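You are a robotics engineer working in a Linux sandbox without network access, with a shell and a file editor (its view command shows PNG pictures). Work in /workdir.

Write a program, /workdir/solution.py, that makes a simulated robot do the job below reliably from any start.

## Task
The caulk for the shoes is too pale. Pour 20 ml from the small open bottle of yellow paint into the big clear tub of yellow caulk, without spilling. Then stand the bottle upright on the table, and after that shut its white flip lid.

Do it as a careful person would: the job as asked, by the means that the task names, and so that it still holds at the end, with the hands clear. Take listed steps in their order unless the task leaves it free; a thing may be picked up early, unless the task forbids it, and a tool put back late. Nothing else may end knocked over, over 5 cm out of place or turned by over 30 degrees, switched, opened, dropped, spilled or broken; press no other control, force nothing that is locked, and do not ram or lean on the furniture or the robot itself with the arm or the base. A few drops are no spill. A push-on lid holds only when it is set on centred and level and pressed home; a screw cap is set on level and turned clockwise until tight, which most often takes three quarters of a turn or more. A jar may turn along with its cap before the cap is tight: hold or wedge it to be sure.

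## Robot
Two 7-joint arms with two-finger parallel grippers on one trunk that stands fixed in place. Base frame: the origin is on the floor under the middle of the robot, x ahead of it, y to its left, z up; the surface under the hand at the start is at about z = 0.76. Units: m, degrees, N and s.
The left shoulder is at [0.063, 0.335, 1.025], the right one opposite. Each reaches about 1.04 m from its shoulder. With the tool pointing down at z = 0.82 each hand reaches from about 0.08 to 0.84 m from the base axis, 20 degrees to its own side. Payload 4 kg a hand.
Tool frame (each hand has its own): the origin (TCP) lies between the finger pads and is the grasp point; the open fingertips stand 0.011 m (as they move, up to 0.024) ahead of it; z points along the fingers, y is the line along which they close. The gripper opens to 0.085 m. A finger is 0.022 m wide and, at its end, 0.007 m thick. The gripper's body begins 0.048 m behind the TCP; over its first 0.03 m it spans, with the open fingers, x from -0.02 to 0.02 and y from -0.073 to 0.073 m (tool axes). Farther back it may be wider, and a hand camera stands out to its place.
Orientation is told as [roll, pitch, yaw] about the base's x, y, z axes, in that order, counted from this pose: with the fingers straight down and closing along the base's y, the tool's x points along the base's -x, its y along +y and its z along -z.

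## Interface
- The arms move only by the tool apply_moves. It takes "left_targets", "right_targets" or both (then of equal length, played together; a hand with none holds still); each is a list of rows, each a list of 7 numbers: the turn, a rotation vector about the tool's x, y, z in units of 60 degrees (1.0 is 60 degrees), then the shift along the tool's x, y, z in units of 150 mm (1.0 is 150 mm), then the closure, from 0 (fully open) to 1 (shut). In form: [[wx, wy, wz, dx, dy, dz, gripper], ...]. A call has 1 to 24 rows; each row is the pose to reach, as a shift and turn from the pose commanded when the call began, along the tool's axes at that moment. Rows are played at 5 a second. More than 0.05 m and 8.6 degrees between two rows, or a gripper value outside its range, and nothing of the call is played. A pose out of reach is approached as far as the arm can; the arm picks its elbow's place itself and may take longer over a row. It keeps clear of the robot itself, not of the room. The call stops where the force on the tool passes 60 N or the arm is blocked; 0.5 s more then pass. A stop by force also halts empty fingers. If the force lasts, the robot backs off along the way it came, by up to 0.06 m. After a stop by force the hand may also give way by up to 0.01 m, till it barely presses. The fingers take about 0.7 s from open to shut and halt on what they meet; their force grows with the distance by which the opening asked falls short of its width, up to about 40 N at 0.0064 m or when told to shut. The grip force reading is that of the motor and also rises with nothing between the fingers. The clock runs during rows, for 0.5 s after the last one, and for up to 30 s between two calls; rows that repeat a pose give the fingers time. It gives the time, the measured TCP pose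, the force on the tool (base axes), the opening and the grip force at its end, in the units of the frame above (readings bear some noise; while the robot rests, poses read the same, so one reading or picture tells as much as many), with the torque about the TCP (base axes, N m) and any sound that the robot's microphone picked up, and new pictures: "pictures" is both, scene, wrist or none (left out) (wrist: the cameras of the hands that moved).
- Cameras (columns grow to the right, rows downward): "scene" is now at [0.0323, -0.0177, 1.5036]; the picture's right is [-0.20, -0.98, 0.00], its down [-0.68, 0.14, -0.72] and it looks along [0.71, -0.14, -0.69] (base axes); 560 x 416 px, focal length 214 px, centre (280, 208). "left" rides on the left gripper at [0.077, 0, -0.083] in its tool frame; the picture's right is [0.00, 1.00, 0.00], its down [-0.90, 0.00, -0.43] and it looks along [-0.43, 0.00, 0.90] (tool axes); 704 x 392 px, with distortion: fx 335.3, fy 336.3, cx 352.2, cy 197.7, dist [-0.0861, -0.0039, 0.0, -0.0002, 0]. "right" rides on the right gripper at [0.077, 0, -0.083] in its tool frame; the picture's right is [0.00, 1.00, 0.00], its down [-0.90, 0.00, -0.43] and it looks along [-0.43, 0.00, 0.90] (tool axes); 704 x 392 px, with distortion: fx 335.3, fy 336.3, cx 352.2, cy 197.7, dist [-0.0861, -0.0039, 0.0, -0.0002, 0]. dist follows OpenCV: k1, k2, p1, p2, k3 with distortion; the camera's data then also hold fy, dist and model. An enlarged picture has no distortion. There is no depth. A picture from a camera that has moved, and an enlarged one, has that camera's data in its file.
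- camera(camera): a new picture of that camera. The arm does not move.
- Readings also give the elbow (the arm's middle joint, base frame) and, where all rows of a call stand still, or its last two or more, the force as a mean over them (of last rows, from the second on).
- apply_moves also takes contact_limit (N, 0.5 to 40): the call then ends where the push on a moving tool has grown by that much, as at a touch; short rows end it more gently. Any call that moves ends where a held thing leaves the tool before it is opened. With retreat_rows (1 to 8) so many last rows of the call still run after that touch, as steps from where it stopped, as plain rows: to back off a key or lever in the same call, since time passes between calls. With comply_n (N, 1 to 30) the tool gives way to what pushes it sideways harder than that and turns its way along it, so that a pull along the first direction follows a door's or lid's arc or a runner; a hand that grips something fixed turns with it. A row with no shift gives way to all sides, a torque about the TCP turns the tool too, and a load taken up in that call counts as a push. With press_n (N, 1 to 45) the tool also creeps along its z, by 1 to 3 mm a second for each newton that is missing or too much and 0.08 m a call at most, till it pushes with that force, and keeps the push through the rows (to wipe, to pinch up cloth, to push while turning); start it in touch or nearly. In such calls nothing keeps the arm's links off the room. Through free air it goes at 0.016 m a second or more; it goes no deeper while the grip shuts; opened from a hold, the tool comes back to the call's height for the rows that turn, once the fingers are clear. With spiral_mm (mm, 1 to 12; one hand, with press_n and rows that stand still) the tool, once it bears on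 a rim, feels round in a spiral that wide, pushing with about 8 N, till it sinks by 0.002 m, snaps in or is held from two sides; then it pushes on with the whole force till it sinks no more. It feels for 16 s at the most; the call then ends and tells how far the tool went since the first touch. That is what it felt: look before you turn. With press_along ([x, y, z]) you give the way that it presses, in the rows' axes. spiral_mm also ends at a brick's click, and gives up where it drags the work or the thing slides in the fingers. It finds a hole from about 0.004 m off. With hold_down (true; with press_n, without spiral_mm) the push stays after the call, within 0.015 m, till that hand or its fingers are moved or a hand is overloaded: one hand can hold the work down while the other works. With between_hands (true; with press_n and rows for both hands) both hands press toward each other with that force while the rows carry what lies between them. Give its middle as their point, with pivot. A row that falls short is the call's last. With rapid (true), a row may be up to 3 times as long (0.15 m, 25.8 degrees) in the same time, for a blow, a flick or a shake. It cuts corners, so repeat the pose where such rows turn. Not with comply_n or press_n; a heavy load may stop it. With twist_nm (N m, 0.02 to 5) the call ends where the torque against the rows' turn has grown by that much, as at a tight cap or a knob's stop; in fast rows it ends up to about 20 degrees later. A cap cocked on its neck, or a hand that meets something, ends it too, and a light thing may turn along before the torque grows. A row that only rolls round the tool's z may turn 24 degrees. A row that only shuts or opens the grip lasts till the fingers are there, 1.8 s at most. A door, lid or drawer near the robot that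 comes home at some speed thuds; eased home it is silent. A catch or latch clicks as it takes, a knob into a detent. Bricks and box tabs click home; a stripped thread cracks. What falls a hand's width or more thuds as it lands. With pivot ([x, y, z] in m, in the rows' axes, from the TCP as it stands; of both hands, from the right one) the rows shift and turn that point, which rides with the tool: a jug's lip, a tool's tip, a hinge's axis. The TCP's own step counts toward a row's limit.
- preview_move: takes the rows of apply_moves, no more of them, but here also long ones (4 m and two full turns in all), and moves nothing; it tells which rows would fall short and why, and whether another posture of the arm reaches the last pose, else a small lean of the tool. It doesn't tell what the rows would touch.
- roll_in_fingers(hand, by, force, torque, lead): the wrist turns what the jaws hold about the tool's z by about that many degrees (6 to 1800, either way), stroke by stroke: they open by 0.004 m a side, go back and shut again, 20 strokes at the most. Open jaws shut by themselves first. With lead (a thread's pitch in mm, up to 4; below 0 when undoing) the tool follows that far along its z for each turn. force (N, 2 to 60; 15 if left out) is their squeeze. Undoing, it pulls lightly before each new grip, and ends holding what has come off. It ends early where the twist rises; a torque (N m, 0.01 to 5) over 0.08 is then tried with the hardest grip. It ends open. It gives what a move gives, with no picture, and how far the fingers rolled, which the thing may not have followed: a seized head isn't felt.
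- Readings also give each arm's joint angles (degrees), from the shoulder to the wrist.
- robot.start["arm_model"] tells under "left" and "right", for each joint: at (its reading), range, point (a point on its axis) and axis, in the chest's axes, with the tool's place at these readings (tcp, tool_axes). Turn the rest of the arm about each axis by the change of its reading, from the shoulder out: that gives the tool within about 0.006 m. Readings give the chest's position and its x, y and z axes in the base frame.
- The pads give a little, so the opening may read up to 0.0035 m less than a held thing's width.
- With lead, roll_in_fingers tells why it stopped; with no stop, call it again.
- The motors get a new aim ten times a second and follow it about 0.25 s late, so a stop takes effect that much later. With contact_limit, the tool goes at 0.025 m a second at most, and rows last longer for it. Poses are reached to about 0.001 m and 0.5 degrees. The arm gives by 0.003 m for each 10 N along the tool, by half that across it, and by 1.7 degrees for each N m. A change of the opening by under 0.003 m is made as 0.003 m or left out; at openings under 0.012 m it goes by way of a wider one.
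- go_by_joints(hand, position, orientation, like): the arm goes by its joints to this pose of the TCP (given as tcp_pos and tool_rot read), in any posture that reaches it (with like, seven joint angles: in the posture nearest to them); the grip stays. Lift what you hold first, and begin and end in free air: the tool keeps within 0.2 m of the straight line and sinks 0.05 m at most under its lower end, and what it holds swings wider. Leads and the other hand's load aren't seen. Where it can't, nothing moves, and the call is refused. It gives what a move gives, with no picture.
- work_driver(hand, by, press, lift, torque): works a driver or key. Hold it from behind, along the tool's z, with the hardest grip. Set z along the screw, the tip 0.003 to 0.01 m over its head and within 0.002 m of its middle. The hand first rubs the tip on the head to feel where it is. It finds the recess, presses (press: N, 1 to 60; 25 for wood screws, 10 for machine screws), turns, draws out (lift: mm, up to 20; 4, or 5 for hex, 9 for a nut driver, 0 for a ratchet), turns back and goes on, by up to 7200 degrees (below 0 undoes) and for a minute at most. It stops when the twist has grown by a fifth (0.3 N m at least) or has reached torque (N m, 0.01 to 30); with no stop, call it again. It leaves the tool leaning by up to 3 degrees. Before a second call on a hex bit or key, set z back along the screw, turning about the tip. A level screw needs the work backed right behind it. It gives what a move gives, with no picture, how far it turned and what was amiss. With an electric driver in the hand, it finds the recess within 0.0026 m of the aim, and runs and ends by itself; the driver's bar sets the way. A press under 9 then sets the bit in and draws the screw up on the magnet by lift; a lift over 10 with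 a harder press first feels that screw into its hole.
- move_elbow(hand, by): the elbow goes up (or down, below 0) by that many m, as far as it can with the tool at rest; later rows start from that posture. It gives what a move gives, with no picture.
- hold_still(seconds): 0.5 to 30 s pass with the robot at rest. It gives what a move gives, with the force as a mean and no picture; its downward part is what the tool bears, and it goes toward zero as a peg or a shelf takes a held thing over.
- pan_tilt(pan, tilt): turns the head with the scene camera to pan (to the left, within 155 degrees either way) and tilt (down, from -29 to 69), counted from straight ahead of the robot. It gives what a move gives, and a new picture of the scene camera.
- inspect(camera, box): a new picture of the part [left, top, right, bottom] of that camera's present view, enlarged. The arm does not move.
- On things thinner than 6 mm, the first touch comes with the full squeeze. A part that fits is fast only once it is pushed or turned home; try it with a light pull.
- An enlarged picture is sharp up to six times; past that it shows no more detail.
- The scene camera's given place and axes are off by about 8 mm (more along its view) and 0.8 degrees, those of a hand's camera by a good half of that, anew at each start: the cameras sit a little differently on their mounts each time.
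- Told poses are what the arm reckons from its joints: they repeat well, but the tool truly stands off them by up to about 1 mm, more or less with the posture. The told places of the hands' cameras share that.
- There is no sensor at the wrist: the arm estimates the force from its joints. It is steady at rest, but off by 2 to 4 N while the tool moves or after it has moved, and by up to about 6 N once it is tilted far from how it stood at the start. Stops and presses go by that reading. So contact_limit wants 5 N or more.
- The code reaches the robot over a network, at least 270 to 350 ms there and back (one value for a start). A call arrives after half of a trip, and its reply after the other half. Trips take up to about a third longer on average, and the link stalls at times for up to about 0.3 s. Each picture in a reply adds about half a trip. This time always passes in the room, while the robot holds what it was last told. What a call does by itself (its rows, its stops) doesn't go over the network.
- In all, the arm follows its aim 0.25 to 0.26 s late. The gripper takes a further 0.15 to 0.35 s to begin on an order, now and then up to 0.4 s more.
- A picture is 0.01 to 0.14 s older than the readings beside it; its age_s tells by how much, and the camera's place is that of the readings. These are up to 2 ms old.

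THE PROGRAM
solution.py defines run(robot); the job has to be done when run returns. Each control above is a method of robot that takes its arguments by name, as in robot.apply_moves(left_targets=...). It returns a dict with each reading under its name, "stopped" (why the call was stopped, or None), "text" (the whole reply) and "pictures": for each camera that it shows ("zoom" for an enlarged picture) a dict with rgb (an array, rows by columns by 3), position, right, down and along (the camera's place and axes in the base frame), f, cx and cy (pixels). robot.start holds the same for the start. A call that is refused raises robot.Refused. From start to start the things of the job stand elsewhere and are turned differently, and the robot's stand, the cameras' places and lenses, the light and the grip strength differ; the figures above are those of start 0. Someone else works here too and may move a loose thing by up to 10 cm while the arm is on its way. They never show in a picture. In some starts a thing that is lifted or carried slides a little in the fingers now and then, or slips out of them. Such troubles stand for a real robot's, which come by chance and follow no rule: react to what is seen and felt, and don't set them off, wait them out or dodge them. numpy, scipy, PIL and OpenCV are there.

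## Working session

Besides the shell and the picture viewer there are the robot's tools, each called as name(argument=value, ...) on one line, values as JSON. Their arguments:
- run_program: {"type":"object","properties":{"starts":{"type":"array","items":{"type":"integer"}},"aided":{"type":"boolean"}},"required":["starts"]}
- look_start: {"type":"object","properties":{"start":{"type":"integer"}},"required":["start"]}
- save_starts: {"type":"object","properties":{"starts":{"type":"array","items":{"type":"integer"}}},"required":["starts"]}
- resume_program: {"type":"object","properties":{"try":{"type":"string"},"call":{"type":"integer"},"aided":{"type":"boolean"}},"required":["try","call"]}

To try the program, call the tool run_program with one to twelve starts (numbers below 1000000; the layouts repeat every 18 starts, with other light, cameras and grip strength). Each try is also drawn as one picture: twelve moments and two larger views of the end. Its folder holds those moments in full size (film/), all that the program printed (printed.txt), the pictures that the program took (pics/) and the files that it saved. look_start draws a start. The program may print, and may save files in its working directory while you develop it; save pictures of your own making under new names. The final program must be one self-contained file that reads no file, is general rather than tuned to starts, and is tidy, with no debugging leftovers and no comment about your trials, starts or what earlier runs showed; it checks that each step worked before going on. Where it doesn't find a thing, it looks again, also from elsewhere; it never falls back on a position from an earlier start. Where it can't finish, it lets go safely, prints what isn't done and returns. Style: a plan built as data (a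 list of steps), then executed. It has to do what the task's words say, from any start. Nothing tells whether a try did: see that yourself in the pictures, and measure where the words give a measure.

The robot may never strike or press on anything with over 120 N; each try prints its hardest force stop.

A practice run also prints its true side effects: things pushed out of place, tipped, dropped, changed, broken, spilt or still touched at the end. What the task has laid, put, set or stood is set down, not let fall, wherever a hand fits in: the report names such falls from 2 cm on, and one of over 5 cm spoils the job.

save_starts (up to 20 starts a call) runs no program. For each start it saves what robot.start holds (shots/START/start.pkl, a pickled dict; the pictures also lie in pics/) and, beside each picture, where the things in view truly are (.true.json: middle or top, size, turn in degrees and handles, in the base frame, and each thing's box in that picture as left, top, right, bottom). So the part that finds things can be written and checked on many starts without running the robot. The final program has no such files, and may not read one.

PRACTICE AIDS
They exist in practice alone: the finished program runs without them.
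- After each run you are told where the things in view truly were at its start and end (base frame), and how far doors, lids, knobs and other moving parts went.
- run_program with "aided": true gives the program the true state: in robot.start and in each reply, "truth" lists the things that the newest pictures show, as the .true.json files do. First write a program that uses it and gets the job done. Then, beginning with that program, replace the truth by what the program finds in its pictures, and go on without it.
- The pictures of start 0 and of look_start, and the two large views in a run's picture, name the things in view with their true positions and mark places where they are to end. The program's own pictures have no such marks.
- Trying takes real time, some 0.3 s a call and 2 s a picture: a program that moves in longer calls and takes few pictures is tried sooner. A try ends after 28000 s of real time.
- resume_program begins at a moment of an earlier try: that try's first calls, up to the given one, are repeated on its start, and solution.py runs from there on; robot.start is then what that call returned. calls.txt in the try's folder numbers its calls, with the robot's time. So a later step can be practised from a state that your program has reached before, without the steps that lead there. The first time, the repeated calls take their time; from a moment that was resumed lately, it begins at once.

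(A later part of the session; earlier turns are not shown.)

run_program(starts=[72,83,84,85,87,82,75,76,77,79,80,86], aided=true)

```text
start 72: the program ran to its end; ended at 590 s after 363 calls; force stops 0; side effects: none; picture: runs/031_start72/film.png
truly, at the start (base frame, m): paint bottle middle [0.724, 0.074, 0.811], turned 16.0 degrees; ice cream tub middle [0.473, -0.16, 0.828], turned 104.0 degrees; craft table top [0.76, -0.025, 0.76], turned -90.0 degrees; flip lid middle [0.717, 0.099, 0.872], turned to 128.0 degrees (shut 0.0, open 150.0); plastic spatula middle [0.67, -0.233, 0.764], turned 27.0 degrees
truly, at the end (base frame, m): paint bottle middle [0.526, 0.092, 0.811], turned 131.0 degrees; ice cream tub middle [0.473, -0.16, 0.828], turned 104.0 degrees; craft table top [0.76, -0.025, 0.76], turned -90.0 degrees; flip lid middle [0.526, 0.092, 0.865], turned to -0.0 degrees (shut 0.0, open 150.0); gun trigger middle [0.693, 0.315, 0.779], turned to -0.0 degrees (shut 0.0, open 42.0); caulking gun middle [0.751, 0.285, 0.782], turned -43.0 degrees; plunger rod middle [0.712, 0.373, 0.789], slid to 0.1072 (shut 0.0, open 0.2); release tab middle [0.693, 0.389, 0.789], turned to -0.0 degrees (shut 0.0, open 10.0); half-used caulk cartridge middle [0.834, 0.255, 0.788], turned -43.0 degrees
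truly, parts that move: flip lid turns from 0 (shut) to 150 (open) degrees: 128 at the start, -0 to 128.8 on the way, -0 at the end; shoe strap turns from -58 (shut) to 70 (open) degrees: -58 at the start, -58 to -58 on the way, -58 at the end; release tab turns from 0 (shut) to 10 (open) degrees: -0 at the start, -0 to -0 on the way, -0 at the end; plunger rod slides from 0 (shut) to 200 (open) mm: 107.2 at the start, 107.2 to 107.2 on the way, 107.2 at the end; gun trigger turns from 0 (shut) to 42 (open) degrees: -0 at the start, -0 to -0 on the way, -0 at the end
Poured 19.2 ml, by weight.
The bottle stands upright with its lid shut.

start 83: the program ran to its end; ended at 470 s after 316 calls; force stops 0; side effects: none; picture: runs/031_start83/film.png
truly, at the start (base frame, m): paint bottle middle [0.763, 0.01, 0.811], turned 39.0 degrees; ice cream tub middle [0.449, -0.146, 0.828], turned -180.0 degrees; craft table top [0.76, -0.075, 0.76], turned -90.0 degrees; flip lid middle [0.747, 0.03, 0.872], turned to 128.0 degrees (shut 0.0, open 150.0)
truly, at the end (base frame, m): paint bottle middle [0.558, 0.092, 0.811], turned 133.0 degrees; ice cream tub middle [0.449, -0.146, 0.828], turned -180.0 degrees; craft table top [0.76, -0.075, 0.76], turned -90.0 degrees; flip lid middle [0.558, 0.093, 0.865], turned to -0.0 degrees (shut 0.0, open 150.0); gun trigger middle [0.693, 0.265, 0.779], turned to -0.0 degrees (shut 0.0, open 42.0); caulking gun middle [0.751, 0.235, 0.782], turned -43.0 degrees; release tab middle [0.693, 0.339, 0.789], turned to -0.0 degrees (shut 0.0, open 10.0); plunger rod middle [0.712, 0.323, 0.789], slid to 0.1072 (shut 0.0, open 0.2); half-used caulk cartridge middle [0.834, 0.205, 0.788], turned -44.0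 degrees
truly, parts that move: flip lid turns from 0 (shut) to 150 (open) degrees: 128 at the start, -0 to 128.6 on the way, -0 at the end; shoe strap turns from -58 (shut) to 70 (open) degrees: -58 at the start, -58 to -58 on the way, -58 at the end; release tab turns from 0 (shut) to 10 (open) degrees: -0 at the start, -0 to -0 on the way, -0 at the end; plunger rod slides from 0 (shut) to 200 (open) mm: 107.2 at the start, 107.2 to 107.2 on the way, 107.2 at the end; gun trigger turns from 0 (shut) to 42 (open) degrees: -0 at the start, -0 to -0 on the way, -0 at the end
Poured 20.1 ml, by weight.
The bottle stands upright with its lid shut.

start 84: the program ran to its end; ended at 572 s after 329 calls; force stops 0; side effects: none; picture: runs/031_start84/film.png
truly, at the start (base frame, m): paint bottle middle [0.765, -0.063, 0.811], turned 11.0 degrees; ice cream tub middle [0.432, -0.073, 0.828], turned 85.0 degrees; craft table top [0.71, -0.075, 0.76], turned -90.0 degrees; flip lid middle [0.76, -0.038, 0.872], turned to 128.0 degrees (shut 0.0, open 150.0); plastic spatula middle [0.62, -0.283, 0.764], turned 27.0 degrees
truly, at the end (base frame, m): paint bottle middle [0.581, 0.093, 0.811], turned 132.0 degrees; ice cream tub middle [0.432, -0.073, 0.828], turned 85.0 degrees; craft table top [0.71, -0.075, 0.76], turned -90.0 degrees; flip lid middle [0.581, 0.093, 0.865], turned to -0.0 degrees (shut 0.0, open 150.0); gun trigger middle [0.643, 0.265, 0.779], turned to -0.0 degrees (shut 0.0, open 42.0); caulking gun middle [0.701, 0.235, 0.782], turned -43.0 degrees; plunger rod middle [0.662, 0.323, 0.789], slid to 0.1072 (shut 0.0, open 0.2); release tab middle [0.643, 0.339, 0.789], turned to -0.0 degrees (shut 0.0, open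 10.0); half-used caulk cartridge middle [0.784, 0.205, 0.788], turned -44.0 degrees; shoe strap middle [0.795, -0.246, 0.892], turned to -58.0 degrees (shut -58.0, open 70.0)
truly, parts that move: flip lid turns from 0 (shut) to 150 (open) degrees: 128 at the start, -0 to 128.7 on the way, -0 at the end; shoe strap turns from -58 (shut) to 70 (open) degrees: -58 at the start, -58 to -58 on the way, -58 at the end; release tab turns from 0 (shut) to 10 (open) degrees: -0 at the start, -0 to -0 on the way, -0 at the end; plunger rod slides from 0 (shut) to 200 (open) mm: 107.2 at the start, 107.2 to 107.2 on the way, 107.2 at the end; gun trigger turns from 0 (shut) to 42 (open) degrees: -0 at the start, -0 to -0 on the way, -0 at the end; shoe strap turns from -58 (shut) to 70 (open) degrees: -58 at the start, -58 to -58 on the way, -58 at the end; shoe strap turns from -58 (shut) to 70 (open) degrees: -58 at the start, -58 to -58 on the way, -58 at the end
Could not bring the bottle to a clear spot yet: the bottle slid down to the table.
Poured 19.4 ml, by weight.
The bottle stands upright with its lid shut.

start 85: the program ran to its end; ended at 473 s after 280 calls; force stops 0; side effects: none; picture: runs/031_start85/film.png
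truly, at the start (base frame, m): paint bottle middle [0.8, -0.006, 0.811], turned 101.0 degrees; ice cream tub middle [0.474, 0.075, 0.828], turned -75.0 degrees; craft table top [0.76, -0.025, 0.76], turned -90.0 degrees; flip lid middle [0.775, -0.011, 0.872], turned to 128.0 degrees (shut 0.0, open 150.0); plastic spatula middle [0.67, -0.233, 0.764], turned 27.0 degrees
truly, at the end (base frame, m): paint bottle middle [0.677, 0.096, 0.811], turned 132.0 degrees; ice cream tub middle [0.474, 0.075, 0.828], turned -75.0 degrees; craft table top [0.76, -0.025, 0.76], turned -90.0 degrees; flip lid middle [0.678, 0.097, 0.865], turned to -0.0 degrees (shut 0.0, open 150.0); caulking gun middle [0.751, 0.285, 0.782], turned -43.0 degrees; gun trigger middle [0.693, 0.315, 0.779], turned to -0.0 degrees (shut 0.0, open 42.0); half-used caulk cartridge middle [0.834, 0.255, 0.788], turned -43.0 degrees; plunger rod middle [0.712, 0.373, 0.789], slid to 0.1072 (shut 0.0, open 0.2); release tab middle [0.693, 0.389, 0.789], turned to -0.0 degrees (shut 0.0, open 10.0); shoe strap middle [0.845, -0.196, 0.892], turned to -58.0 degrees (shut -58.0, open 70.0); clear square lid middle [0.91, 0.08, 0.763], turned -68.0 degrees; caulked platform shoe middle [0.841, -0.187, 0.866], turned -66.0 degrees; plastic spatula middle [0.67, -0.233, 0.764], turned 27.0 degrees; plastic spoon middle [0.933, 0.125, 0.766], turned -19.0 degrees
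truly, parts that move: flip lid turns from 0 (shut) to 150 (open) degrees: 128 at the start, -0 to 128.7 on the way, -0 at the end; shoe strap turns from -58 (shut) to 70 (open) degrees: -58 at the start, -58 to -58 on the way, -58 at the end; release tab turns from 0 (shut) to 10 (open) degrees: -0 at the start, -0 to -0 on the way, -0 at the end; plunger rod slides from 0 (shut) to 200 (open) mm: 107.2 at the start, 107.2 to 107.2 on the way, 107.2 at the end; gun trigger turns from 0 (shut) to 42 (open) degrees: -0 at the start, -0 to -0 on the way, -0 at the end
Poured 19.3 ml, by weight.
The bottle stands upright with its lid shut.

start 87: the program ran to its end; ended at 533 s after 399 calls; force stops 0; side effects: none; picture: runs/031_start87/film.png
truly, at the start (base frame, m): paint bottle middle [0.685, 0.011, 0.811], turned 141.0 degrees; ice cream tub middle [0.544, -0.055, 0.828], turned 13.0 degrees; craft table top [0.71, -0.075, 0.76], turned -90.0 degrees; flip lid middle [0.669, -0.009, 0.872], turned to 128.0 degrees (shut 0.0, open 150.0); plastic spatula middle [0.62, -0.283, 0.764], turned 27.0 degrees; shoe strap middle [0.795, -0.246, 0.892], turned to -58.0 degrees (shut -58.0, open 70.0)
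truly, at the end (base frame, m): paint bottle middle [0.537, 0.123, 0.811], turned 131.0 degrees; ice cream tub middle [0.544, -0.055, 0.828], turned 13.0 degrees; craft table top [0.71, -0.075, 0.76], turned -90.0 degrees; flip lid middle [0.538, 0.124, 0.865], turned to -0.0 degrees (shut 0.0, open 150.0); gun trigger middle [0.643, 0.265, 0.779], turned to -0.0 degrees (shut 0.0, open 42.0); caulking gun middle [0.701, 0.235, 0.782], turned -43.0 degrees; release tab middle [0.643, 0.339, 0.789], turned to -0.0 degrees (shut 0.0, open 10.0); plunger rod middle [0.662, 0.323, 0.789], slid to 0.1072 (shut 0.0, open 0.2); half-used caulk cartridge middle [0.784, 0.205, 0.788], turned -43.0 degrees
truly, parts that move: flip lid turns from 0 (shut) to 150 (open) degrees: 128 at the start, -0 to 128.7 on the way, -0 at the end; shoe strap turns from -58 (shut) to 70 (open) degrees: -58 at the start, -58 to -58 on the way, -58 at the end; release tab turns from 0 (shut) to 10 (open) degrees: -0 at the start, -0 to -0 on the way, -0 at the end; plunger rod slides from 0 (shut) to 200 (open) mm: 107.2 at the start, 107.2 to 107.2 on the way, 107.2 at the end; gun trigger turns from 0 (shut) to 42 (open) degrees: -0 at the start, -0 to -0 on the way, -0 at the end
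Poured 19.3 ml, by weight.
The bottle stands upright with its lid shut.

start 82: the program ran to its end; ended at 542 s after 345 calls; force stops 0; side effects: none; picture: runs/031_start82/film.png
truly, at the start (base frame, m): paint bottle middle [0.767, -0.042, 0.811], turned 55.0 degrees; ice cream tub middle [0.322, -0.081, 0.828], turned 46.0 degrees; craft table top [0.66, -0.025, 0.76], turned -90.0 degrees; flip lid middle [0.746, -0.027, 0.872], turned to 128.0 degrees (shut 0.0, open 150.0); plastic spatula middle [0.57, -0.233, 0.764], turned 27.0 degrees; shoe strap middle [0.745, -0.196, 0.892], turned to -58.0 degrees (shut -58.0, open 70.0)
truly, at the end (base frame, m): paint bottle middle [0.532, 0.083, 0.811], turned 131.0 degrees; ice cream tub middle [0.322, -0.081, 0.828], turned 46.0 degrees; craft table top [0.66, -0.025, 0.76], turned -90.0 degrees; flip lid middle [0.533, 0.083, 0.865], turned to -0.0 degrees (shut 0.0, open 150.0); gun trigger middle [0.593, 0.315, 0.779], turned to -0.0 degrees (shut 0.0, open 42.0); caulking gun middle [0.651, 0.285, 0.782], turned -43.0 degrees; half-used caulk cartridge middle [0.734, 0.255, 0.788], turned -43.0 degrees; plunger rod middle [0.612, 0.373, 0.789], slid to 0.1072 (shut 0.0, open 0.2); release tab middle [0.593, 0.389, 0.789], turned to -0.0 degrees (shut 0.0, open 10.0); shoe strap middle [0.745, -0.196, 0.892], turned to -58.0 degrees (shut -58.0, open 70.0); plastic spatula middle [0.57, -0.233, 0.764], turned 27.0 degrees; clear square lid middle [0.81, 0.08, 0.763], turned -68.0 degrees; caulked platform shoe middle [0.741, -0.187, 0.866], turned -66.0 degrees
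truly, parts that move: flip lid turns from 0 (shut) to 150 (open) degrees: 128 at the start, -0 to 128.8 on the way, -0 at the end; shoe strap turns from -58 (shut) to 70 (open) degrees: -58 at the start, -58 to -58 on the way, -58 at the end; plunger rod slides from 0 (shut) to 200 (open) mm: 107.2 at the start, 107.2 to 107.2 on the way, 107.2 at the end; release tab turns from 0 (shut) to 10 (open) degrees: -0 at the start, -0 to -0 on the way, -0 at the end; gun trigger turns from 0 (shut) to 42 (open) degrees: -0 at the start, -0 to -0 on the way, -0 at the end; shoe strap turns from -58 (shut) to 70 (open) degrees: -58 at the start, -58 to -58 on the way, -58 at the end; shoe strap turns from -58 (shut) to 70 (open) degrees: -58 at the start, -58 to -58 on the way, -58 at the end
Poured 19.4 ml, by weight.
The bottle stands upright with its lid shut.

start 75: the program ran to its end; ended at 653 s after 509 calls; force stops 0; side effects: none; picture: runs/031_start75/film.png
truly, at the start (base frame, m): paint bottle middle [0.744, 0.016, 0.811], turned 69.0 degrees; ice cream tub middle [0.575, -0.001, 0.828], turned 172.0 degrees; craft table top [0.71, -0.025, 0.76], turned -90.0 degrees; flip lid middle [0.72, 0.025, 0.872], turned to 128.0 degrees (shut 0.0, open 150.0); plastic spatula middle [0.62, -0.233, 0.764], turned 27.0 degrees
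truly, at the end (base frame, m): paint bottle middle [0.492, 0.121, 0.811], turned 132.0 degrees; ice cream tub middle [0.575, -0.001, 0.828], turned 172.0 degrees; craft table top [0.71, -0.025, 0.76], turned -90.0 degrees; flip lid middle [0.492, 0.121, 0.865], turned to -0.0 degrees (shut 0.0, open 150.0); gun trigger middle [0.643, 0.315, 0.779], turned to -0.0 degrees (shut 0.0, open 42.0); caulking gun middle [0.701, 0.285, 0.782], turned -43.0 degrees; release tab middle [0.643, 0.389, 0.789], turned to -0.0 degrees (shut 0.0, open 10.0); plunger rod middle [0.662, 0.373, 0.789], slid to 0.1072 (shut 0.0, open 0.2); half-used caulk cartridge middle [0.784, 0.255, 0.788], turned -44.0 degrees
truly, parts that move: flip lid turns from 0 (shut) to 150 (open) degrees: 128 at the start, -0 to 129 on the way, -0 at the end; shoe strap turns from -58 (shut) to 70 (open) degrees: -58 at the start, -58 to -58 on the way, -58 at the end; release tab turns from 0 (shut) to 10 (open) degrees: -0 at the start, -0 to -0 on the way, -0 at the end; plunger rod slides from 0 (shut) to 200 (open) mm: 107.2 at the start, 107.2 to 107.2 on the way, 107.2 at the end; gun trigger turns from 0 (shut) to 42 (open) degrees: -0 at the start, -0 to -0 on the way, -0 at the end
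Poured 20.4 ml, by weight.
The bottle stands upright with its lid shut.

start 76: the program ran to its end; ended at 658 s after 504 calls; force stops 0; side effects: none; picture: runs/031_start76/film.png
truly, at the start (base frame, m): paint bottle middle [0.761, -0.04, 0.811], turned 155.0 degrees; ice cream tub middle [0.559, -0.031, 0.828], turned -144.0 degrees; craft table top [0.71, -0.025, 0.76], turned -90.0 degrees; flip lid middle [0.75, -0.064, 0.872], turned to 128.0 degrees (shut 0.0, open 150.0)
truly, at the end (base frame, m): paint bottle middle [0.51, 0.108, 0.811], turned 130.0 degrees; ice cream tub middle [0.559, -0.031, 0.828], turned -144.0 degrees; craft table top [0.71, -0.025, 0.76], turned -90.0 degrees; flip lid middle [0.51, 0.109, 0.865], turned to -0.0 degrees (shut 0.0, open 150.0); gun trigger middle [0.643, 0.315, 0.779], turned to -0.0 degrees (shut 0.0, open 42.0); caulking gun middle [0.701, 0.285, 0.782], turned -43.0 degrees; plunger rod middle [0.662, 0.373, 0.789], slid to 0.1072 (shut 0.0, open 0.2); release tab middle [0.643, 0.389, 0.789], turned to -0.0 degrees (shut 0.0, open 10.0); half-used caulk cartridge middle [0.784, 0.255, 0.788], turned -44.0 degrees
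truly, parts that move: flip lid turns from 0 (shut) to 150 (open) degrees: 128 at the start, -0 to 128.7 on the way, -0 at the end; shoe strap turns from -58 (shut) to 70 (open) degrees: -58 at the start, -58 to -58 on the way, -58 at the end; release tab turns from 0 (shut) to 10 (open) degrees: -0 at the start, -0 to -0 on the way, -0 at the end; plunger rod slides from 0 (shut) to 200 (open) mm: 107.2 at the start, 107.2 to 107.2 on the way, 107.2 at the end; gun trigger turns from 0 (shut) to 42 (open) degrees: -0 at the start, -0 to -0 on the way, -0 at the end; shoe strap turns from -58 (shut) to 70 (open) degrees: -58 at the start, -58 to -58 on the way, -58 at the end; shoe strap turns from -58 (shut) to 70 (open) degrees: -58 at the start, -58 to -58 on the way, -58 at the end
Poured 20.5 ml, by weight.
The bottle stands upright with its lid shut.

start 77: the program ran to its end; ended at 592 s after 358 calls; force stops 0; side effects: none; picture: runs/031_start77/film.png
truly, at the start (base frame, m): paint bottle middle [0.64, 0.039, 0.811], turned 84.0 degrees; ice cream tub middle [0.49, -0.019, 0.828], turned -154.0 degrees; craft table top [0.71, -0.025, 0.76], turned -90.0 degrees; flip lid middle [0.614, 0.042, 0.872], turned to 128.0 degrees (shut 0.0, open 150.0)
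truly, at the end (base frame, m): paint bottle middle [0.542, 0.174, 0.811], turned 132.0 degrees; ice cream tub middle [0.49, -0.019, 0.828], turned -154.0 degrees; craft table top [0.71, -0.025, 0.76], turned -90.0 degrees; flip lid middle [0.542, 0.175, 0.865], turned to -0.0 degrees (shut 0.0, open 150.0); gun trigger middle [0.643, 0.315, 0.779], turned to -0.0 degrees (shut 0.0, open 42.0); caulking gun middle [0.701, 0.285, 0.782], turned -43.0 degrees; plunger rod middle [0.662, 0.373, 0.789], slid to 0.1072 (shut 0.0, open 0.2); release tab middle [0.643, 0.389, 0.789], turned to -0.0 degrees (shut 0.0, open 10.0); half-used caulk cartridge middle [0.784, 0.255, 0.788], turned -44.0 degrees
truly, parts that move: flip lid turns from 0 (shut) to 150 (open) degrees: 128 at the start, -0 to 128.8 on the way, -0 at the end; shoe strap turns from -58 (shut) to 70 (open) degrees: -58 at the start, -58 to -58 on the way, -58 at the end; release tab turns from 0 (shut) to 10 (open) degrees: -0 at the start, -0 to -0 on the way, -0 at the end; plunger rod slides from 0 (shut) to 200 (open) mm: 107.2 at the start, 107.2 to 107.2 on the way, 107.2 at the end; gun trigger turns from 0 (shut) to 42 (open) degrees: -0 at the start, -0 to -0 on the way, -0 at the end
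Could not bring the bottle to a clear spot yet: the bottle slid down to the table.
Could not bring the bottle to a clear spot yet: the bottle slid down to the table.
Poured 19.4 ml, by weight.
The bottle stands upright with its lid shut.

start 79: the program ran to its end; ended at 532 s after 400 calls; force stops 0; side effects: none; picture: runs/031_start79/film.png
truly, at the start (base frame, m): paint bottle middle [0.54, -0.005, 0.811], turned -177.0 degrees; ice cream tub middle [0.345, 0.027, 0.828], turned -3.0 degrees; craft table top [0.66, -0.075, 0.76], turned -90.0 degrees; flip lid middle [0.542, -0.031, 0.872], turned to 128.0 degrees (shut 0.0, open 150.0)
truly, at the end (base frame, m): paint bottle middle [0.533, 0.079, 0.811], turned 178.0 degrees; ice cream tub middle [0.345, 0.027, 0.828], turned -3.0 degrees; craft table top [0.66, -0.075, 0.76], turned -90.0 degrees; flip lid middle [0.533, 0.08, 0.865], turned to -0.0 degrees (shut 0.0, open 150.0); gun trigger middle [0.593, 0.265, 0.779], turned to -0.0 degrees (shut 0.0, open 42.0); caulking gun middle [0.651, 0.235, 0.782], turned -43.0 degrees; plunger rod middle [0.612, 0.323, 0.789], slid to 0.1072 (shut 0.0, open 0.2); release tab middle [0.593, 0.339, 0.789], turned to -0.0 degrees (shut 0.0, open 10.0); half-used caulk cartridge middle [0.734, 0.205, 0.788], turned -44.0 degrees; caulked platform shoe middle [0.741, -0.237, 0.866], turned -66.0 degrees; plastic spatula middle [0.57, -0.283, 0.764], turned 27.0 degrees; clear square lid middle [0.81, 0.03, 0.763], turned -68.0 degrees
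truly, parts that move: flip lid turns from 0 (shut) to 150 (open) degrees: 128 at the start, -0 to 128.6 on the way, -0 at the end; shoe strap turns from -58 (shut) to 70 (open) degrees: -58 at the start, -58 to -58 on the way, -58 at the end; release tab turns from 0 (shut) to 10 (open) degrees: -0 at the start, -0 to -0 on the way, -0 at the end; plunger rod slides from 0 (shut) to 200 (open) mm: 107.2 at the start, 107.2 to 107.2 on the way, 107.2 at the end; gun trigger turns from 0 (shut) to 42 (open) degrees: -0 at the start, -0 to -0 on the way, -0 at the end
Poured 19.9 ml, by weight.
The bottle stands upright with its lid shut.

start 80: the program ran to its end; ended at 557 s after 319 calls; force stops 0; side effects: none; picture: runs/031_start80/film.png
truly, at the start (base frame, m): paint bottle middle [0.729, -0.025, 0.811], turned -125.0 degrees; ice cream tub middle [0.56, -0.055, 0.828], turned 104.0 degrees; craft table top [0.71, -0.025, 0.76], turned -90.0 degrees; flip lid middle [0.75, -0.04, 0.872], turned to 128.0 degrees (shut 0.0, open 150.0); plastic spatula middle [0.62, -0.233, 0.764], turned 27.0 degrees
truly, at the end (base frame, m): paint bottle middle [0.63, 0.126, 0.811], turned 177.0 degrees; ice cream tub middle [0.56, -0.055, 0.828], turned 104.0 degrees; craft table top [0.71, -0.025, 0.76], turned -90.0 degrees; flip lid middle [0.63, 0.126, 0.865], turned to -0.0 degrees (shut 0.0, open 150.0); caulking gun middle [0.701, 0.285, 0.782], turned -43.0 degrees; gun trigger middle [0.643, 0.315, 0.779], turned to -0.0 degrees (shut 0.0, open 42.0); half-used caulk cartridge middle [0.784, 0.255, 0.788], turned -44.0 degrees; plunger rod middle [0.662, 0.373, 0.789], slid to 0.1072 (shut 0.0, open 0.2); release tab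 middle [0.643, 0.389, 0.789], turned to -0.0 degrees (shut 0.0, open 10.0); caulked platform shoe middle [0.791, -0.187, 0.866], turned -66.0 degrees; clear square lid middle [0.86, 0.08, 0.763], turned -68.0 degrees; plastic spoon middle [0.883, 0.125, 0.766], turned -20.0 degrees; plastic spatula middle [0.62, -0.233, 0.764], turned 27.0 degrees; jar cap middle [0.967, -0.002, 0.825], turned -88.0 degrees; foil dish middle [0.87, 0.408, 0.773], turned -90.0 degrees
truly, parts that move: flip lid turns from 0 (shut) to 150 (open) degrees: 128 at the start, -0 to 128.6 on the way, -0 at the end; shoe strap turns from -58 (shut) to 70 (open) degrees: -58 at the start, -58 to -58 on the way, -58 at the end; release tab turns from 0 (shut) to 10 (open) degrees: -0 at the start, -0 to -0 on the way, -0 at the end; plunger rod slides from 0 (shut) to 200 (open) mm: 107.2 at the start, 107.2 to 107.2 on the way, 107.2 at the end; gun trigger turns from 0 (shut) to 42 (open) degrees: -0 at the start, -0 to -0 on the way, -0 at the end
Poured 20.7 ml, by weight.
The bottle stands upright with its lid shut.

start 86: the program ran to its end; ended at 465 s after 269 calls; force stops 0; side effects: none; picture: runs/031_start86/film.png
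truly, at the start (base frame, m): paint bottle middle [0.514, 0.009, 0.811], turned 0.0 degrees; ice cream tub middle [0.328, -0.094, 0.828], turned -43.0 degrees; craft table top [0.66, -0.075, 0.76], turned -90.0 degrees; flip lid middle [0.514, 0.035, 0.872], turned to 128.0 degrees (shut 0.0, open 150.0); plastic spatula middle [0.57, -0.283, 0.764], turned 27.0 degrees; gun trigger middle [0.593, 0.265, 0.779], turned to -0.0 degrees (shut 0.0, open 42.0); caulking gun middle [0.651, 0.235, 0.782], turned -43.0 degrees; shoe strap middle [0.745, -0.246, 0.892], turned to -58.0 degrees (shut -58.0, open 70.0); plunger rod middle [0.612, 0.323, 0.789], slid to 0.1072 (shut 0.0, open 0.2); release tab middle [0.593, 0.339, 0.789], turned to -0.0 degrees (shut 0.0, open 10.0); half-used caulk cartridge middle [0.734, 0.205, 0.788], turned -43.0 degrees; caulked platform shoe middle [0.741, -0.237, 0.866], turned -66.0 degrees
truly, at the end (base frame, m): paint bottle middle [0.543, 0.088, 0.811], turned 132.0 degrees; ice cream tub middle [0.328, -0.094, 0.828], turned -43.0 degrees; craft table top [0.66, -0.075, 0.76], turned -90.0 degrees; flip lid middle [0.543, 0.088, 0.865], turned to -0.0 degrees (shut 0.0, open 150.0); gun trigger middle [0.593, 0.265, 0.779], turned to -0.0 degrees (shut 0.0, open 42.0); caulking gun middle [0.651, 0.235, 0.782], turned -43.0 degrees; plunger rod middle [0.612, 0.323, 0.789], slid to 0.1072 (shut 0.0, open 0.2); release tab middle [0.593, 0.339, 0.789], turned to -0.0 degrees (shut 0.0, open 10.0); half-used caulk cartridge middle [0.734, 0.205, 0.788], turned -43.0 degrees; shoe strap middle [0.745, -0.246, 0.892], turned to -58.0 degrees (shut -58.0, open 70.0); clear square lid middle [0.81, 0.03, 0.763], turned -68.0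 degrees
truly, parts that move: flip lid turns from 0 (shut) to 150 (open) degrees: 128 at the start, -0 to 128.5 on the way, -0 at the end; gun trigger turns from 0 (shut) to 42 (open) degrees: -0 at the start, -0 to -0 on the way, -0 at the end; shoe strap turns from -58 (shut) to 70 (open) degrees: -58 at the start, -58 to -58 on the way, -58 at the end; plunger rod slides from 0 (shut) to 200 (open) mm: 107.2 at the start, 107.2 to 107.2 on the way, 107.2 at the end; release tab turns from 0 (shut) to 10 (open) degrees: -0 at the start, -0 to -0 on the way, -0 at the end
Poured 20.6 ml, by weight.
The bottle stands upright with its lid shut.
```

```bash
cd /workdir && cat build.sh && ./build.sh && wc solution.py && awk 'length>125 {print FILENAME": "FNR": "length}' solution.py; python3 -m pyflakes solution.py 2>&1 | head
```

```text
#!/bin/sh
# build.sh [dev files...]
cd /workdir; { cat p1_geom.py; echo; cat p2_vision.py; echo; echo; cat p3_plan.py p3b_arms.py p4_job.py; for f in "$@"; do cat $f; done; } > solution.py; python3 -m pyflakes solution.py 2>/dev/null | head; python3 -c "import ast;ast.parse(open('solution.py').read())"
 1195  6491 56561 solution.py
solution.py: 275: 127
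solution.py: 398: 132
solution.py: 735: 128
solution.py: 736: 128
solution.py: 765: 128
solution.py: 891: 127
solution.py: 1125: 126
python3.13: No module named pyflakes
```

```bash
cd /workdir && cat p1_geom.py
```

```text
"""Pour 20 ml of paint into the tub of caulk, stand the bottle on the table and shut its lid.

The left hand handles the bottle, the right hand watches the tub and shuts the lid.  The bottle
is opaque, so the paint is measured by weight, before and after the pour.
"""
import contextlib
import itertools
import math
from collections import namedtuple
from functools import partial

import cv2
import numpy as np
from scipy.optimize import minimize
from scipy.spatial import cKDTree
from scipy.spatial.transform import Rotation

HOLDER, HELPER = 'left', 'right'
TABLE_Z = 0.76

# The things of the job (m); heights count from their feet.
BOTTLE_RADIUS, BOTTLE_HEIGHT = 0.0158, 0.102
TUB_HALF_AXES, TUB_HEIGHT = (0.095, 0.058), 0.136

UP = np.array([0.0, 0.0, 1.0])
FINGERS_DOWN = np.diag([-1.0, 1.0, -1.0])


class Trouble(Exception):
    """A step did not work out."""


# ---------------------------------------------------------------- geometry

Pose = namedtuple('Pose', 'p R')


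def heading(azimuth):
    return np.array([math.cos(math.radians(azimuth)), math.sin(math.radians(azimuth)), 0.0])


def azimuth_of(vector):
    return math.degrees(math.atan2(vector[1], vector[0]))


def wrap(angle):
    return (angle + 180.0) % 360.0 - 180.0


def turn(axis, degrees):
    return cv2.Rodrigues(np.asarray(axis, float) / np.linalg.norm(axis) * math.radians(degrees))[0]


def turn_between(first, second):
    """The rotation vector (degrees, base axes) that takes one orientation to another."""
    return np.degrees(Rotation.from_matrix(second @ first.T).as_rotvec())


def aim(azimuth, dip):
    """Tool axes with the fingers along an azimuth, `dip` degrees under level, the camera on top."""
    z = heading(azimuth) * math.cos(math.radians(dip)) - UP * math.sin(math.radians(dip))
    y = heading(azimuth - 90)
    return np.column_stack([np.cross(y, z), y, z])


def compose(outer, inner):
    return Pose(outer.p + outer.R @ inner.p, outer.R @ inner.R)


def invert(pose):
    return Pose(-pose.R.T @ pose.p, pose.R.T)


def shifted(pose, by):
    return Pose(pose.p + by, pose.R)


def at_height(pose, z):
    return shifted(pose, UP * (z - pose.p[2]))


def backed_off(pose, distance):
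    return shifted(pose, -distance * pose.R[:, 2])


def standing(xy, hinge):
    """The bottle's frame: origin in its foot, z along it, x toward the lid's hinge."""
    return Pose(np.array([xy[0], xy[1], TABLE_Z]), turn(UP, hinge))


def lean_of(pose):
    return math.degrees(math.acos(np.clip(pose.R[2, 2], -1, 1)))


def through(poses, step, degrees):
    """Poses along straight lines through the given ones, without the first."""
    path = []
    for a, b in zip(poses, poses[1:]):
        swing = turn_between(a.R, b.R)
        n = max(1, math.ceil(np.linalg.norm(b.p - a.p) / step), math.ceil(np.linalg.norm(swing) / degrees))
        for share in np.arange(1, n + 1) / n:
            path.append(Pose(a.p + (b.p - a.p) * share, cv2.Rodrigues(np.radians(swing) * share)[0] @ a.R))
    return path


class Kinematics:
    """The joints of one arm, in the base frame; angles in radians."""

    def __init__(self, start, hand):
        model = start['arm_model'][hand]
        chest, origin = np.array(start['chest axes']).T, np.array(start['chest position'])
        self.at = np.radians(model['at'])
        self.low, self.high = np.radians(model['range']).T
        self.points = np.array(model['point']) @ chest.T + origin
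        axes = np.array(model['axis']) @ chest.T
        self.axes = axes / np.linalg.norm(axes, axis=1)[:, None]
        self.tool = Pose(chest @ model['tcp'] + origin,
                         Rotation.from_matrix(chest @ np.array(model['tool_axes']).T).as_matrix())

    def forward(self, q):
        """The tool's pose, and a point on each joint's axis with that axis."""
        R, t = np.eye(3), np.zeros(3)
        points, axes = np.zeros((7, 3)), np.zeros((7, 3))
        for i, change in enumerate(q - self.at):
            points[i], axes[i] = R @ self.points[i] + t, R @ self.axes[i]
            R = R @ cv2.Rodrigues(self.axes[i] * change)[0]
            t = points[i] - R @ self.points[i]
        return compose(Pose(t, R), self.tool), points, axes

    def solve(self, goal, q, rounds=25):
        """The posture near q that reaches the goal, with its joints' places; None if there is none."""
        for _ in range(rounds):
            tool, points, axes = self.forward(q)
            error = np.concatenate([goal.p - tool.p, 0.3 * cv2.Rodrigues(goal.R @ tool.R.T)[0].ravel()])
            if np.linalg.norm(error) < 2e-3:
                return q, points
            jacobian = np.vstack([np.cross(axes, tool.p - points).T, 0.3 * axes.T])
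            change = jacobian.T @ np.linalg.solve(jacobian @ jacobian.T + 1e-4 * np.eye(6), error)
            q = np.clip(q + change * min(1.0, 0.5 / np.abs(change).max()), self.low, self.high)
        return None
```

```bash
cd /workdir && wc p*.py && cat p2_vision.py
```

```text
  142   582  4903 p1_geom.py
  323  2055 16548 p2_vision.py
  157   954  6971 p3_plan.py
   97   448  4728 p3b_arms.py
  473  2452 23408 p4_job.py
  276  1370 10707 plan_lib.py
 1468  7861 67265 total
# ---------------------------------------------------------------- seeing

# The bottle's parts as rings (radius, height), in the order in which they hide each other from above.
LABEL = [(BOTTLE_RADIUS, 0.003), (BOTTLE_RADIUS, 0.057)]
BAND = [(BOTTLE_RADIUS, 0.057), (BOTTLE_RADIUS, 0.0755), (0.013, 0.0837)]
CAP = [(0.0148, 0.0837), (0.0133, 0.0998)]
NOZZLE = [(0.0026, 0.1015)]
PAINT_SPOT = np.array([0, -0.0008, 0.1015])
LID = [(0.0130, 0.0), (0.0133, 0.0044)]
HINGE = Pose(np.array([0.0148, 0, 0.1005]), turn([0, 1, 0], 128))
OPEN_LID = compose(HINGE, Pose(np.array([-0.0148, 0, 0]), np.eye(3)))
CAULK = (0.083, 0.047, 0.07)
WORK_AREA = ((0.22, 1.06), (-0.46, 0.56))
VOXEL = 0.015
BURNT_OUT = 251
BALL = np.array([corner for corner in itertools.product((-1, 0, 1), repeat=3) if any(corner)])
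BALL = BALL / np.linalg.norm(BALL, axis=1)[:, None]


def ramp(value, low, high):
    return np.clip((value - low) / (high - low), 0, 1)


def ring(half_length, half_width, height, count=40):
    angles = np.linspace(0, 2 * math.pi, count, endpoint=False)
    return np.column_stack([half_length * np.cos(angles), half_width * np.sin(angles), np.full(count, height)])


def rings(part):
    return np.vstack([ring(radius, radius, height) for radius, height in part])


def placed(frame, points):
    return points @ frame.R.T + frame.p


def table_grid(step):
    """Points of the table's plane over the work area, as rows by columns by 3."""
    x, y = np.meshgrid(*(np.arange(low, high, step) for low, high in WORK_AREA), indexing='ij')
    return np.dstack([x, y, np.full_like(x, TABLE_Z)])


def disc(radius):
    return cv2.getStructuringElement(cv2.MORPH_ELLIPSE, (2 * round(radius) + 1,) * 2)


class View:
    """A picture with its camera, and how well each pixel fits each colour, balanced on the white table."""

    def __init__(self, picture):
        self.camera, self.position = picture, picture['position']
        rgb = cv2.GaussianBlur(picture['rgb'].astype(np.float32), (0, 0), 0.7)
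        pixels = rgb[::4, ::4].reshape(-1, 3)
        least, most = pixels.min(axis=1), pixels.max(axis=1)
        white = (least > 0.7 * most) & (least > 0.6 * np.percentile(least, 90)) & (most < BURNT_OUT)
        white = np.median(pixels[white & (least >= np.median(least[white]))], axis=0)
        red, green, blue = cv2.split(rgb / np.maximum(white, 1))
        most, least = np.maximum(np.maximum(red, green), blue), np.minimum(np.minimum(red, green), blue)
        yellowness = (np.minimum(red, green) - blue) / (np.minimum(red, green) + 0.1)
        greenish = ramp(green / (red + 1e-3), 0.84, 0.90)
        self.grey = (red + green + blue) / 3
        self.yellow = ramp(yellowness, 0.12, 0.42)
        self.orange = self.yellow * (1 - greenish) * ramp(green / (red + 1e-3), 0.55, 0.65)
        self.lemon = ramp(yellowness, 0.25, 0.5) * greenish * ramp(green, 0.55, 0.75) * (green < 1.03 * red)
        self.blue = ramp((blue - (red + green) / 2) / (blue + 0.1), 0.08, 0.2)
        self.dark = (1 - ramp(most, 0.25, 0.35)) * (1 - self.blue) * (1 - self.yellow)
        self.pale = ((least > 0.5) & (least > 0.78 * most)).astype(np.float32)

    def project(self, points):
        camera = self.camera
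        rays = (points - self.position) @ np.array([camera['right'], camera['down'], camera['along']]).T
        flat = rays[..., :2] / np.maximum(rays[..., 2:], 1e-3)
        square = np.minimum((flat ** 2).sum(axis=-1, keepdims=True), 2.5)
        k1, k2 = camera.get('dist', (0, 0))[:2]
        focal = [camera['f'], camera.get('fy', camera['f'])]
        return flat * (1 + k1 * square + k2 * square ** 2) * focal + [camera['cx'] - 0.5, camera['cy'] - 0.5]

    def sample(self, image, points):
        """An image's values where points appear in it; 0 outside of it."""
        where = np.clip(self.project(points), -9, 9999).astype(np.float32)
        values = cv2.remap(image, where.reshape(-1, where.shape[-2], 2), None, cv2.INTER_LINEAR)
        return values.reshape(where.shape[:-1])

    def fill(self, canvas, points, value, corner=(0, 0), zoom=1):
        """Paints the outline of a convex body."""
        where = (np.clip(self.project(points), -999, 1999) - corner + 0.5) * zoom - 0.5
        cv2.fillConvexPoly(canvas, cv2.convexHull(np.round(where * 16).astype(np.int32)), value, shift=4)
        return canvas


class Window:
    """The part of a view round some points, enlarged, with what each kind of surface gains at each pixel."""

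    def __init__(self, view, points, gains):
        where = view.project(points)
        self.view = view
        self.corner = np.clip(where.min(axis=0), 0, np.array(view.grey.shape[::-1]) - 2).astype(int)
        (left, top), (right, bottom) = self.corner, np.maximum(where.max(axis=0).astype(int), self.corner + 2)
        self.zoom = int(np.clip(250 / np.ptp(where, axis=0).max(), 1, 4))
        self.gains = [cv2.resize(gain[top:bottom, left:right], None, fx=self.zoom, fy=self.zoom) for gain in gains]

    def draw(self, bodies):
        """Each pixel's body, counted from 1; later bodies hide earlier ones."""
        canvas = np.zeros(self.gains[0].shape, np.uint8)
        for number, points in enumerate(bodies, 1):
            self.view.fill(canvas, points, number, self.corner, self.zoom)
        return canvas


def climb(merit, steps):
    """The arguments near zero at which `merit` is highest, searched with steps of the given sizes."""
    best = np.zeros(len(steps))
    for size in (1.0, 0.3):
        simplex = np.vstack([best, best + size * np.eye(len(steps))])
        best = minimize(lambda x: -merit(x * steps), best, method='Nelder-Mead',
                        options=dict(initial_simplex=simplex, xatol=0.02, fatol=np.inf, maxfev=250)).x
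    return best * steps


def bottle_signs(view, grid):
    """For each spot of the table, how much the view looks like the bottle standing there."""
    front = (view.position - grid) * [1, 1, 0]
    front *= BOTTLE_RADIUS / np.linalg.norm(front, axis=-1, keepdims=True)
    side = np.cross(UP, front)

    def mean(image, *offsets):
        return np.mean([view.sample(image, grid + offset) for offset in offsets], axis=0)

    label = mean(view.blue, *(0.8 * front + s * side + z * UP for s in (-0.6, 0, 0.6) for z in (0.015, 0.03, 0.048)))
    band = mean(view.orange, *(0.9 * front + s * side + z * UP for s in (-0.4, 0.4) for z in (0.066, 0.074)))
    cap = mean(view.pale, 0.8 * front + 0.095 * UP, 0.6 * front + BOTTLE_HEIGHT * UP)
    beside = [mean(np.maximum(view.blue, view.orange), *(s * side + z * UP for z in (0.02, 0.045, 0.07))) for s in (-1.7, 1.7)]
    return np.sqrt(label * band) * (0.5 + 0.5 * cap) * (1 - np.minimum(*beside))


def spot_bottle(views):
    """Roughly where the bottle stands, or None."""
    step = 0.004
    grid = table_grid(step)
    signs = [bottle_signs(view, grid) for view in views]
    votes = sum(cv2.dilate(sign, disc(0.014 / step)) + 0.3 * sign for sign in signs)
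    best = np.unravel_index(votes.argmax(), votes.shape)
    return grid[best] if votes[best] > 0.8 else None


def fit_body(view, guess):
    """How well the view fits the bottle standing near the guess, its frame, and how many of its coloured parts show."""
    parts = [placed(guess, rings(part)) for part in (LABEL, BAND, CAP, NOZZLE)]
    parts.append(placed(compose(guess, OPEN_LID), 1.1 * rings(LID)))
    seen, white = 1 - view.dark, -0.5 * view.orange
    gains = [0.3 * seen * (2 * view.blue - 0.7), seen * (2 * view.orange - 1), white, 4 * (2 * view.yellow - 1), white]
    window = Window(view, placed(guess, rings([(0.042, -0.01), (0.038, 0.115)])), gains)

    def shown(shift):
        drawn = window.draw([part + shift for part in parts])
        return [gain[drawn == number] for number, gain in enumerate(window.gains, 1)]

    def merit(shift):
        gains = shown(shift)
        return sum(gain.sum() for gain in gains) + 0.5 * np.maximum(gains[1], 0).sum()

    steps = np.arange(-0.015, 0.016, 0.003)
    first = max((right * view.camera['right'] + down * view.camera['down'] for right in steps for down in steps), key=merit)
    shift = first + climb(lambda change: merit(first + change), np.full(3, 0.003))
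    label, band, _, nozzle, _ = ((gain > 0).sum() / max(20, (np.abs(gain) > 0.05).sum()) for gain in shown(shift))
    return merit(shift), shifted(guess, shift), sum([label > 0.15, band > 0.5, nozzle > 0.4])


def is_standing(frame):
    """Whether a frame as a camera has it lies on the table, within the camera's error."""
    return frame is not None and abs(frame.p[2] - TABLE_Z) < 0.025


def find_standing(view, guess):
    """The guessed frame shifted to where the bottle's body shows, whichever way its lid hangs; or None."""
    fits = [fit_body(view, Pose(guess.p, turn(UP, angle) @ guess.R)) for angle in range(0, 360, 60)]
    _, frame, parts = max(fits, key=lambda fit: fit[0])
    return Pose(frame.p, guess.R) if parts >= 2 and is_standing(frame) else None


def onto_table(view, bottle):
    """A standing bottle's frame, moved along the line of sight until it stands on the table."""
    sight = bottle.p + 0.09 * UP - view.position
    return shifted(bottle, sight * (TABLE_Z - bottle.p[2]) / sight[2])


def nozzle_signs(view, points):
    """How much the view looks like the spot of paint on the white cap at each of the points."""
    near = points[:, None] + ring(0.0016, 0.0016, 0, 8)
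    around = points[:, None] + ring(0.008, 0.008, -0.002, 16)
    paint = view.sample(0.7 * view.yellow + 0.3 * view.orange, near).mean(axis=1)
    return paint * view.sample(view.pale, around).mean(axis=1) ** 2


class CloseUp:
    """The faint outlines of the white cap and lid in a view from this near."""

    def __init__(self, view, distance):
        self.view = view
        mm = 0.001 * view.camera['f'] / distance
        grey = cv2.GaussianBlur(np.log(view.grey + 0.3), (0, 0), 0.35 * mm)
        self.slopes = [cv2.Sobel(grey, cv2.CV_32F, *order) * mm / 8 for order in ((1, 0), (0, 1))]
        self.yellow_near = cv2.GaussianBlur(cv2.dilate(view.yellow, disc(1.5 * mm)), (0, 0), mm)

    def on_edges(self, circles):
        """For each circle of points, how well it lies on edges that run its way."""
        where = self.view.project(circles)
        way = np.roll(where, 1, axis=1) - np.roll(where, -1, axis=1)
        way /= np.linalg.norm(way, axis=2, keepdims=True) + 1e-6
        dx, dy = (self.view.sample(slope, circles) for slope in self.slopes)
        across, lengthwise = np.abs(dx * way[..., 1] - dy * way[..., 0]), np.abs(dx * way[..., 0] + dy * way[..., 1])
        return ((across - 1.5 * lengthwise) / (np.hypot(dx, dy) + 0.02)).mean(axis=1)

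    def merits(self, feet, axes):
        """For each frame of the bottle, how well its cap, the edge of its shoulder and its open lid fit."""
        def each(points):
            return points @ axes.swapaxes(1, 2) + feet[:, None]

        def colour(image, points):
            return self.view.sample(image, each(points)).mean(axis=1)

        def in_lid(radius):
            return placed(OPEN_LID, ring(radius, radius, 0.0025, 12))

        view = self.view
        shoulder = colour(view.orange, rings([(0.0155, 0.079)])) - colour(view.orange, rings([(0.0146, 0.0862)]))
        rims = np.mean([self.on_edges(each(placed(OPEN_LID, rings([part])))) for part in LID], axis=0)
        plug = colour(self.yellow_near, in_lid(0.0005)) * (1 - colour(self.yellow_near, in_lid(0.007))) ** 2
        not_white = colour(view.blue, in_lid(0.009)) + colour(view.dark, in_lid(0.009))
        return self.on_edges(each(rings(CAP[1:]))) + 1.5 * shoulder + rims + 0.4 * plug - 0.5 * not_white


def find_top(view, guess, axis, leeway):
    """The bottle's frame from its top seen close up; it may have slid, and turned by `leeway` about the axis.  Or None."""
    expected = placed(guess, PAINT_SPOT) - view.position
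    distance = np.linalg.norm(expected)
    close_up = CloseUp(view, distance)

    def nozzles(asides, farther=0.0):
        sights = expected / distance + asides @ np.array([view.camera['right'], view.camera['down']])
        return view.position + sights * (1 + farther) * distance / np.linalg.norm(sights, axis=1, keepdims=True)

    def frames(changes):
        axes = Rotation.from_rotvec(np.radians(changes[:, 3:]) * axis).as_matrix() @ guess.R
        return nozzles(changes[:, :2], changes[:, 2:3]) - axes @ PAINT_SPOT, axes

    def merit(change):
        return close_up.merits(*frames(change[None]))[0]

    asides = np.dstack(np.meshgrid(np.arange(-0.3, 0.3, 0.006), np.arange(-0.55, 0.55, 0.006)))
    signs = cv2.GaussianBlur(nozzle_signs(view, nozzles(asides.reshape(-1, 2))).reshape(asides.shape[:2]), (0, 0), 3)
    spots = asides[(signs == cv2.dilate(signs, disc(15))) & (signs > max(0.12, 0.5 * signs.max()))]
    firsts = []
    for (right, down), angles in itertools.product(spots[:4], np.array_split(np.arange(-leeway, leeway + 1, 3), 12)):
        changes = np.array(list(itertools.product([right], down + np.array([-0.01, 0, 0.01]), np.arange(-0.2, 0.8, 0.025), angles)))
        firsts.append(changes[close_up.merits(*frames(changes)).argmax()])
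    peaks = [first + climb(lambda change: merit(first + change), np.array([0.005, 0.005, 0.02, 2]))
             for first in sorted(firsts, key=merit)[-6:]]
    best = max(peaks, key=merit, default=None)
    if best is None or merit(best) < 0.5:
        return None
    return Pose(*(part[0] for part in frames(best[None])))


def find_tub(views):
    """The tub's frame, with x along its long axis, from the caulk seen through its mouth; or None."""
    step = 0.008
    grid = table_grid(step)
    caulk = sum(cv2.GaussianBlur(view.sample(view.lemon, grid + UP * CAULK[2]), (0, 0), 0.03 / step) for view in views)
    rough = grid[np.unravel_index(caulk.argmax(), caulk.shape)]
    around = rough + rings([(0.13, 0.04), (0.13, TUB_HEIGHT)])
    windows = [Window(view, around, [(1 - view.dark) * (1 - view.blue) * (2 * view.lemon - 1)]) for view in views]

    def shown(x, y, yaw):
        tub = standing(rough + [x, y, 0], yaw)
        surface, mouth = placed(tub, ring(*CAULK)), placed(tub, ring(*TUB_HALF_AXES, TUB_HEIGHT))
        return [window.gains[0][(window.draw([surface]) & window.draw([mouth])) > 0] for window in windows]

    def merit(place):
        return sum(gains.sum() / window.gains[0].size for gains, window in zip(shown(*place), windows))

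    first = np.array([0, 0, max(range(0, 180, 20), key=lambda yaw: merit([0, 0, yaw]))])
    x, y, yaw = first + climb(lambda change: merit(first + change), np.array([0.012, 0.012, 12]))
    share = max((gains > 0).sum() / max(100, (np.abs(gains) > 0.2).sum()) for gains in shown(x, y, yaw))
    return standing(rough + [x, y, 0], yaw) if share > 0.6 else None


class Clutter:
    """The space over the table that no camera has seen through, and the table's bare parts."""

    def __init__(self):
        self.ground = table_grid(VOXEL)
        self.cells = self.ground + (np.arange(18) + 0.3)[:, None, None, None] * VOXEL * UP
        self.free = np.zeros(self.cells.shape[:-1], bool)

    def add(self, view, robot_balls):
        """Frees the cells behind which the view shows the white table."""
        table = cv2.erode(view.pale, disc(0.007 * view.camera['f'] / (view.position[2] - TABLE_Z)))
        for centre, radius in zip(*robot_balls):
            if (centre - view.position) @ view.camera['along'] > radius + 0.02:
                view.fill(table, centre + 1.4 * radius * BALL, 0)
        self.free |= view.sample(table, self.cells) > 0.5

    def table(self):
        """The ground cells from the table's front edge on."""
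        rows = np.maximum.accumulate(self.free[0].mean(axis=1) > 0.7)
        return np.broadcast_to(rows[:, None], self.free[0].shape)

    def forget(self, points):
        """Frees the ground under things that are known by themselves."""
        self.free[:3] |= cKDTree(points[:, :2]).query(self.ground[..., :2])[0] < 0.03

    def is_bare(self, spot):
        near = np.linalg.norm(self.ground - spot, axis=2) < 0.045
        return near.any() and (self.free[:3].all(axis=0) & self.table())[near].all()

    def points(self):
        """The cells that may be filled, built up from the table."""
        filled = (~self.free).astype(np.uint8)
        filled[0] = cv2.morphologyEx(filled[0] & self.table(), cv2.MORPH_OPEN, disc(1))
        for level in range(1, len(filled)):
            filled[level] &= cv2.dilate(filled[level - 1], disc(level % 3 == 1))
        return self.cells[filled > 0]
```

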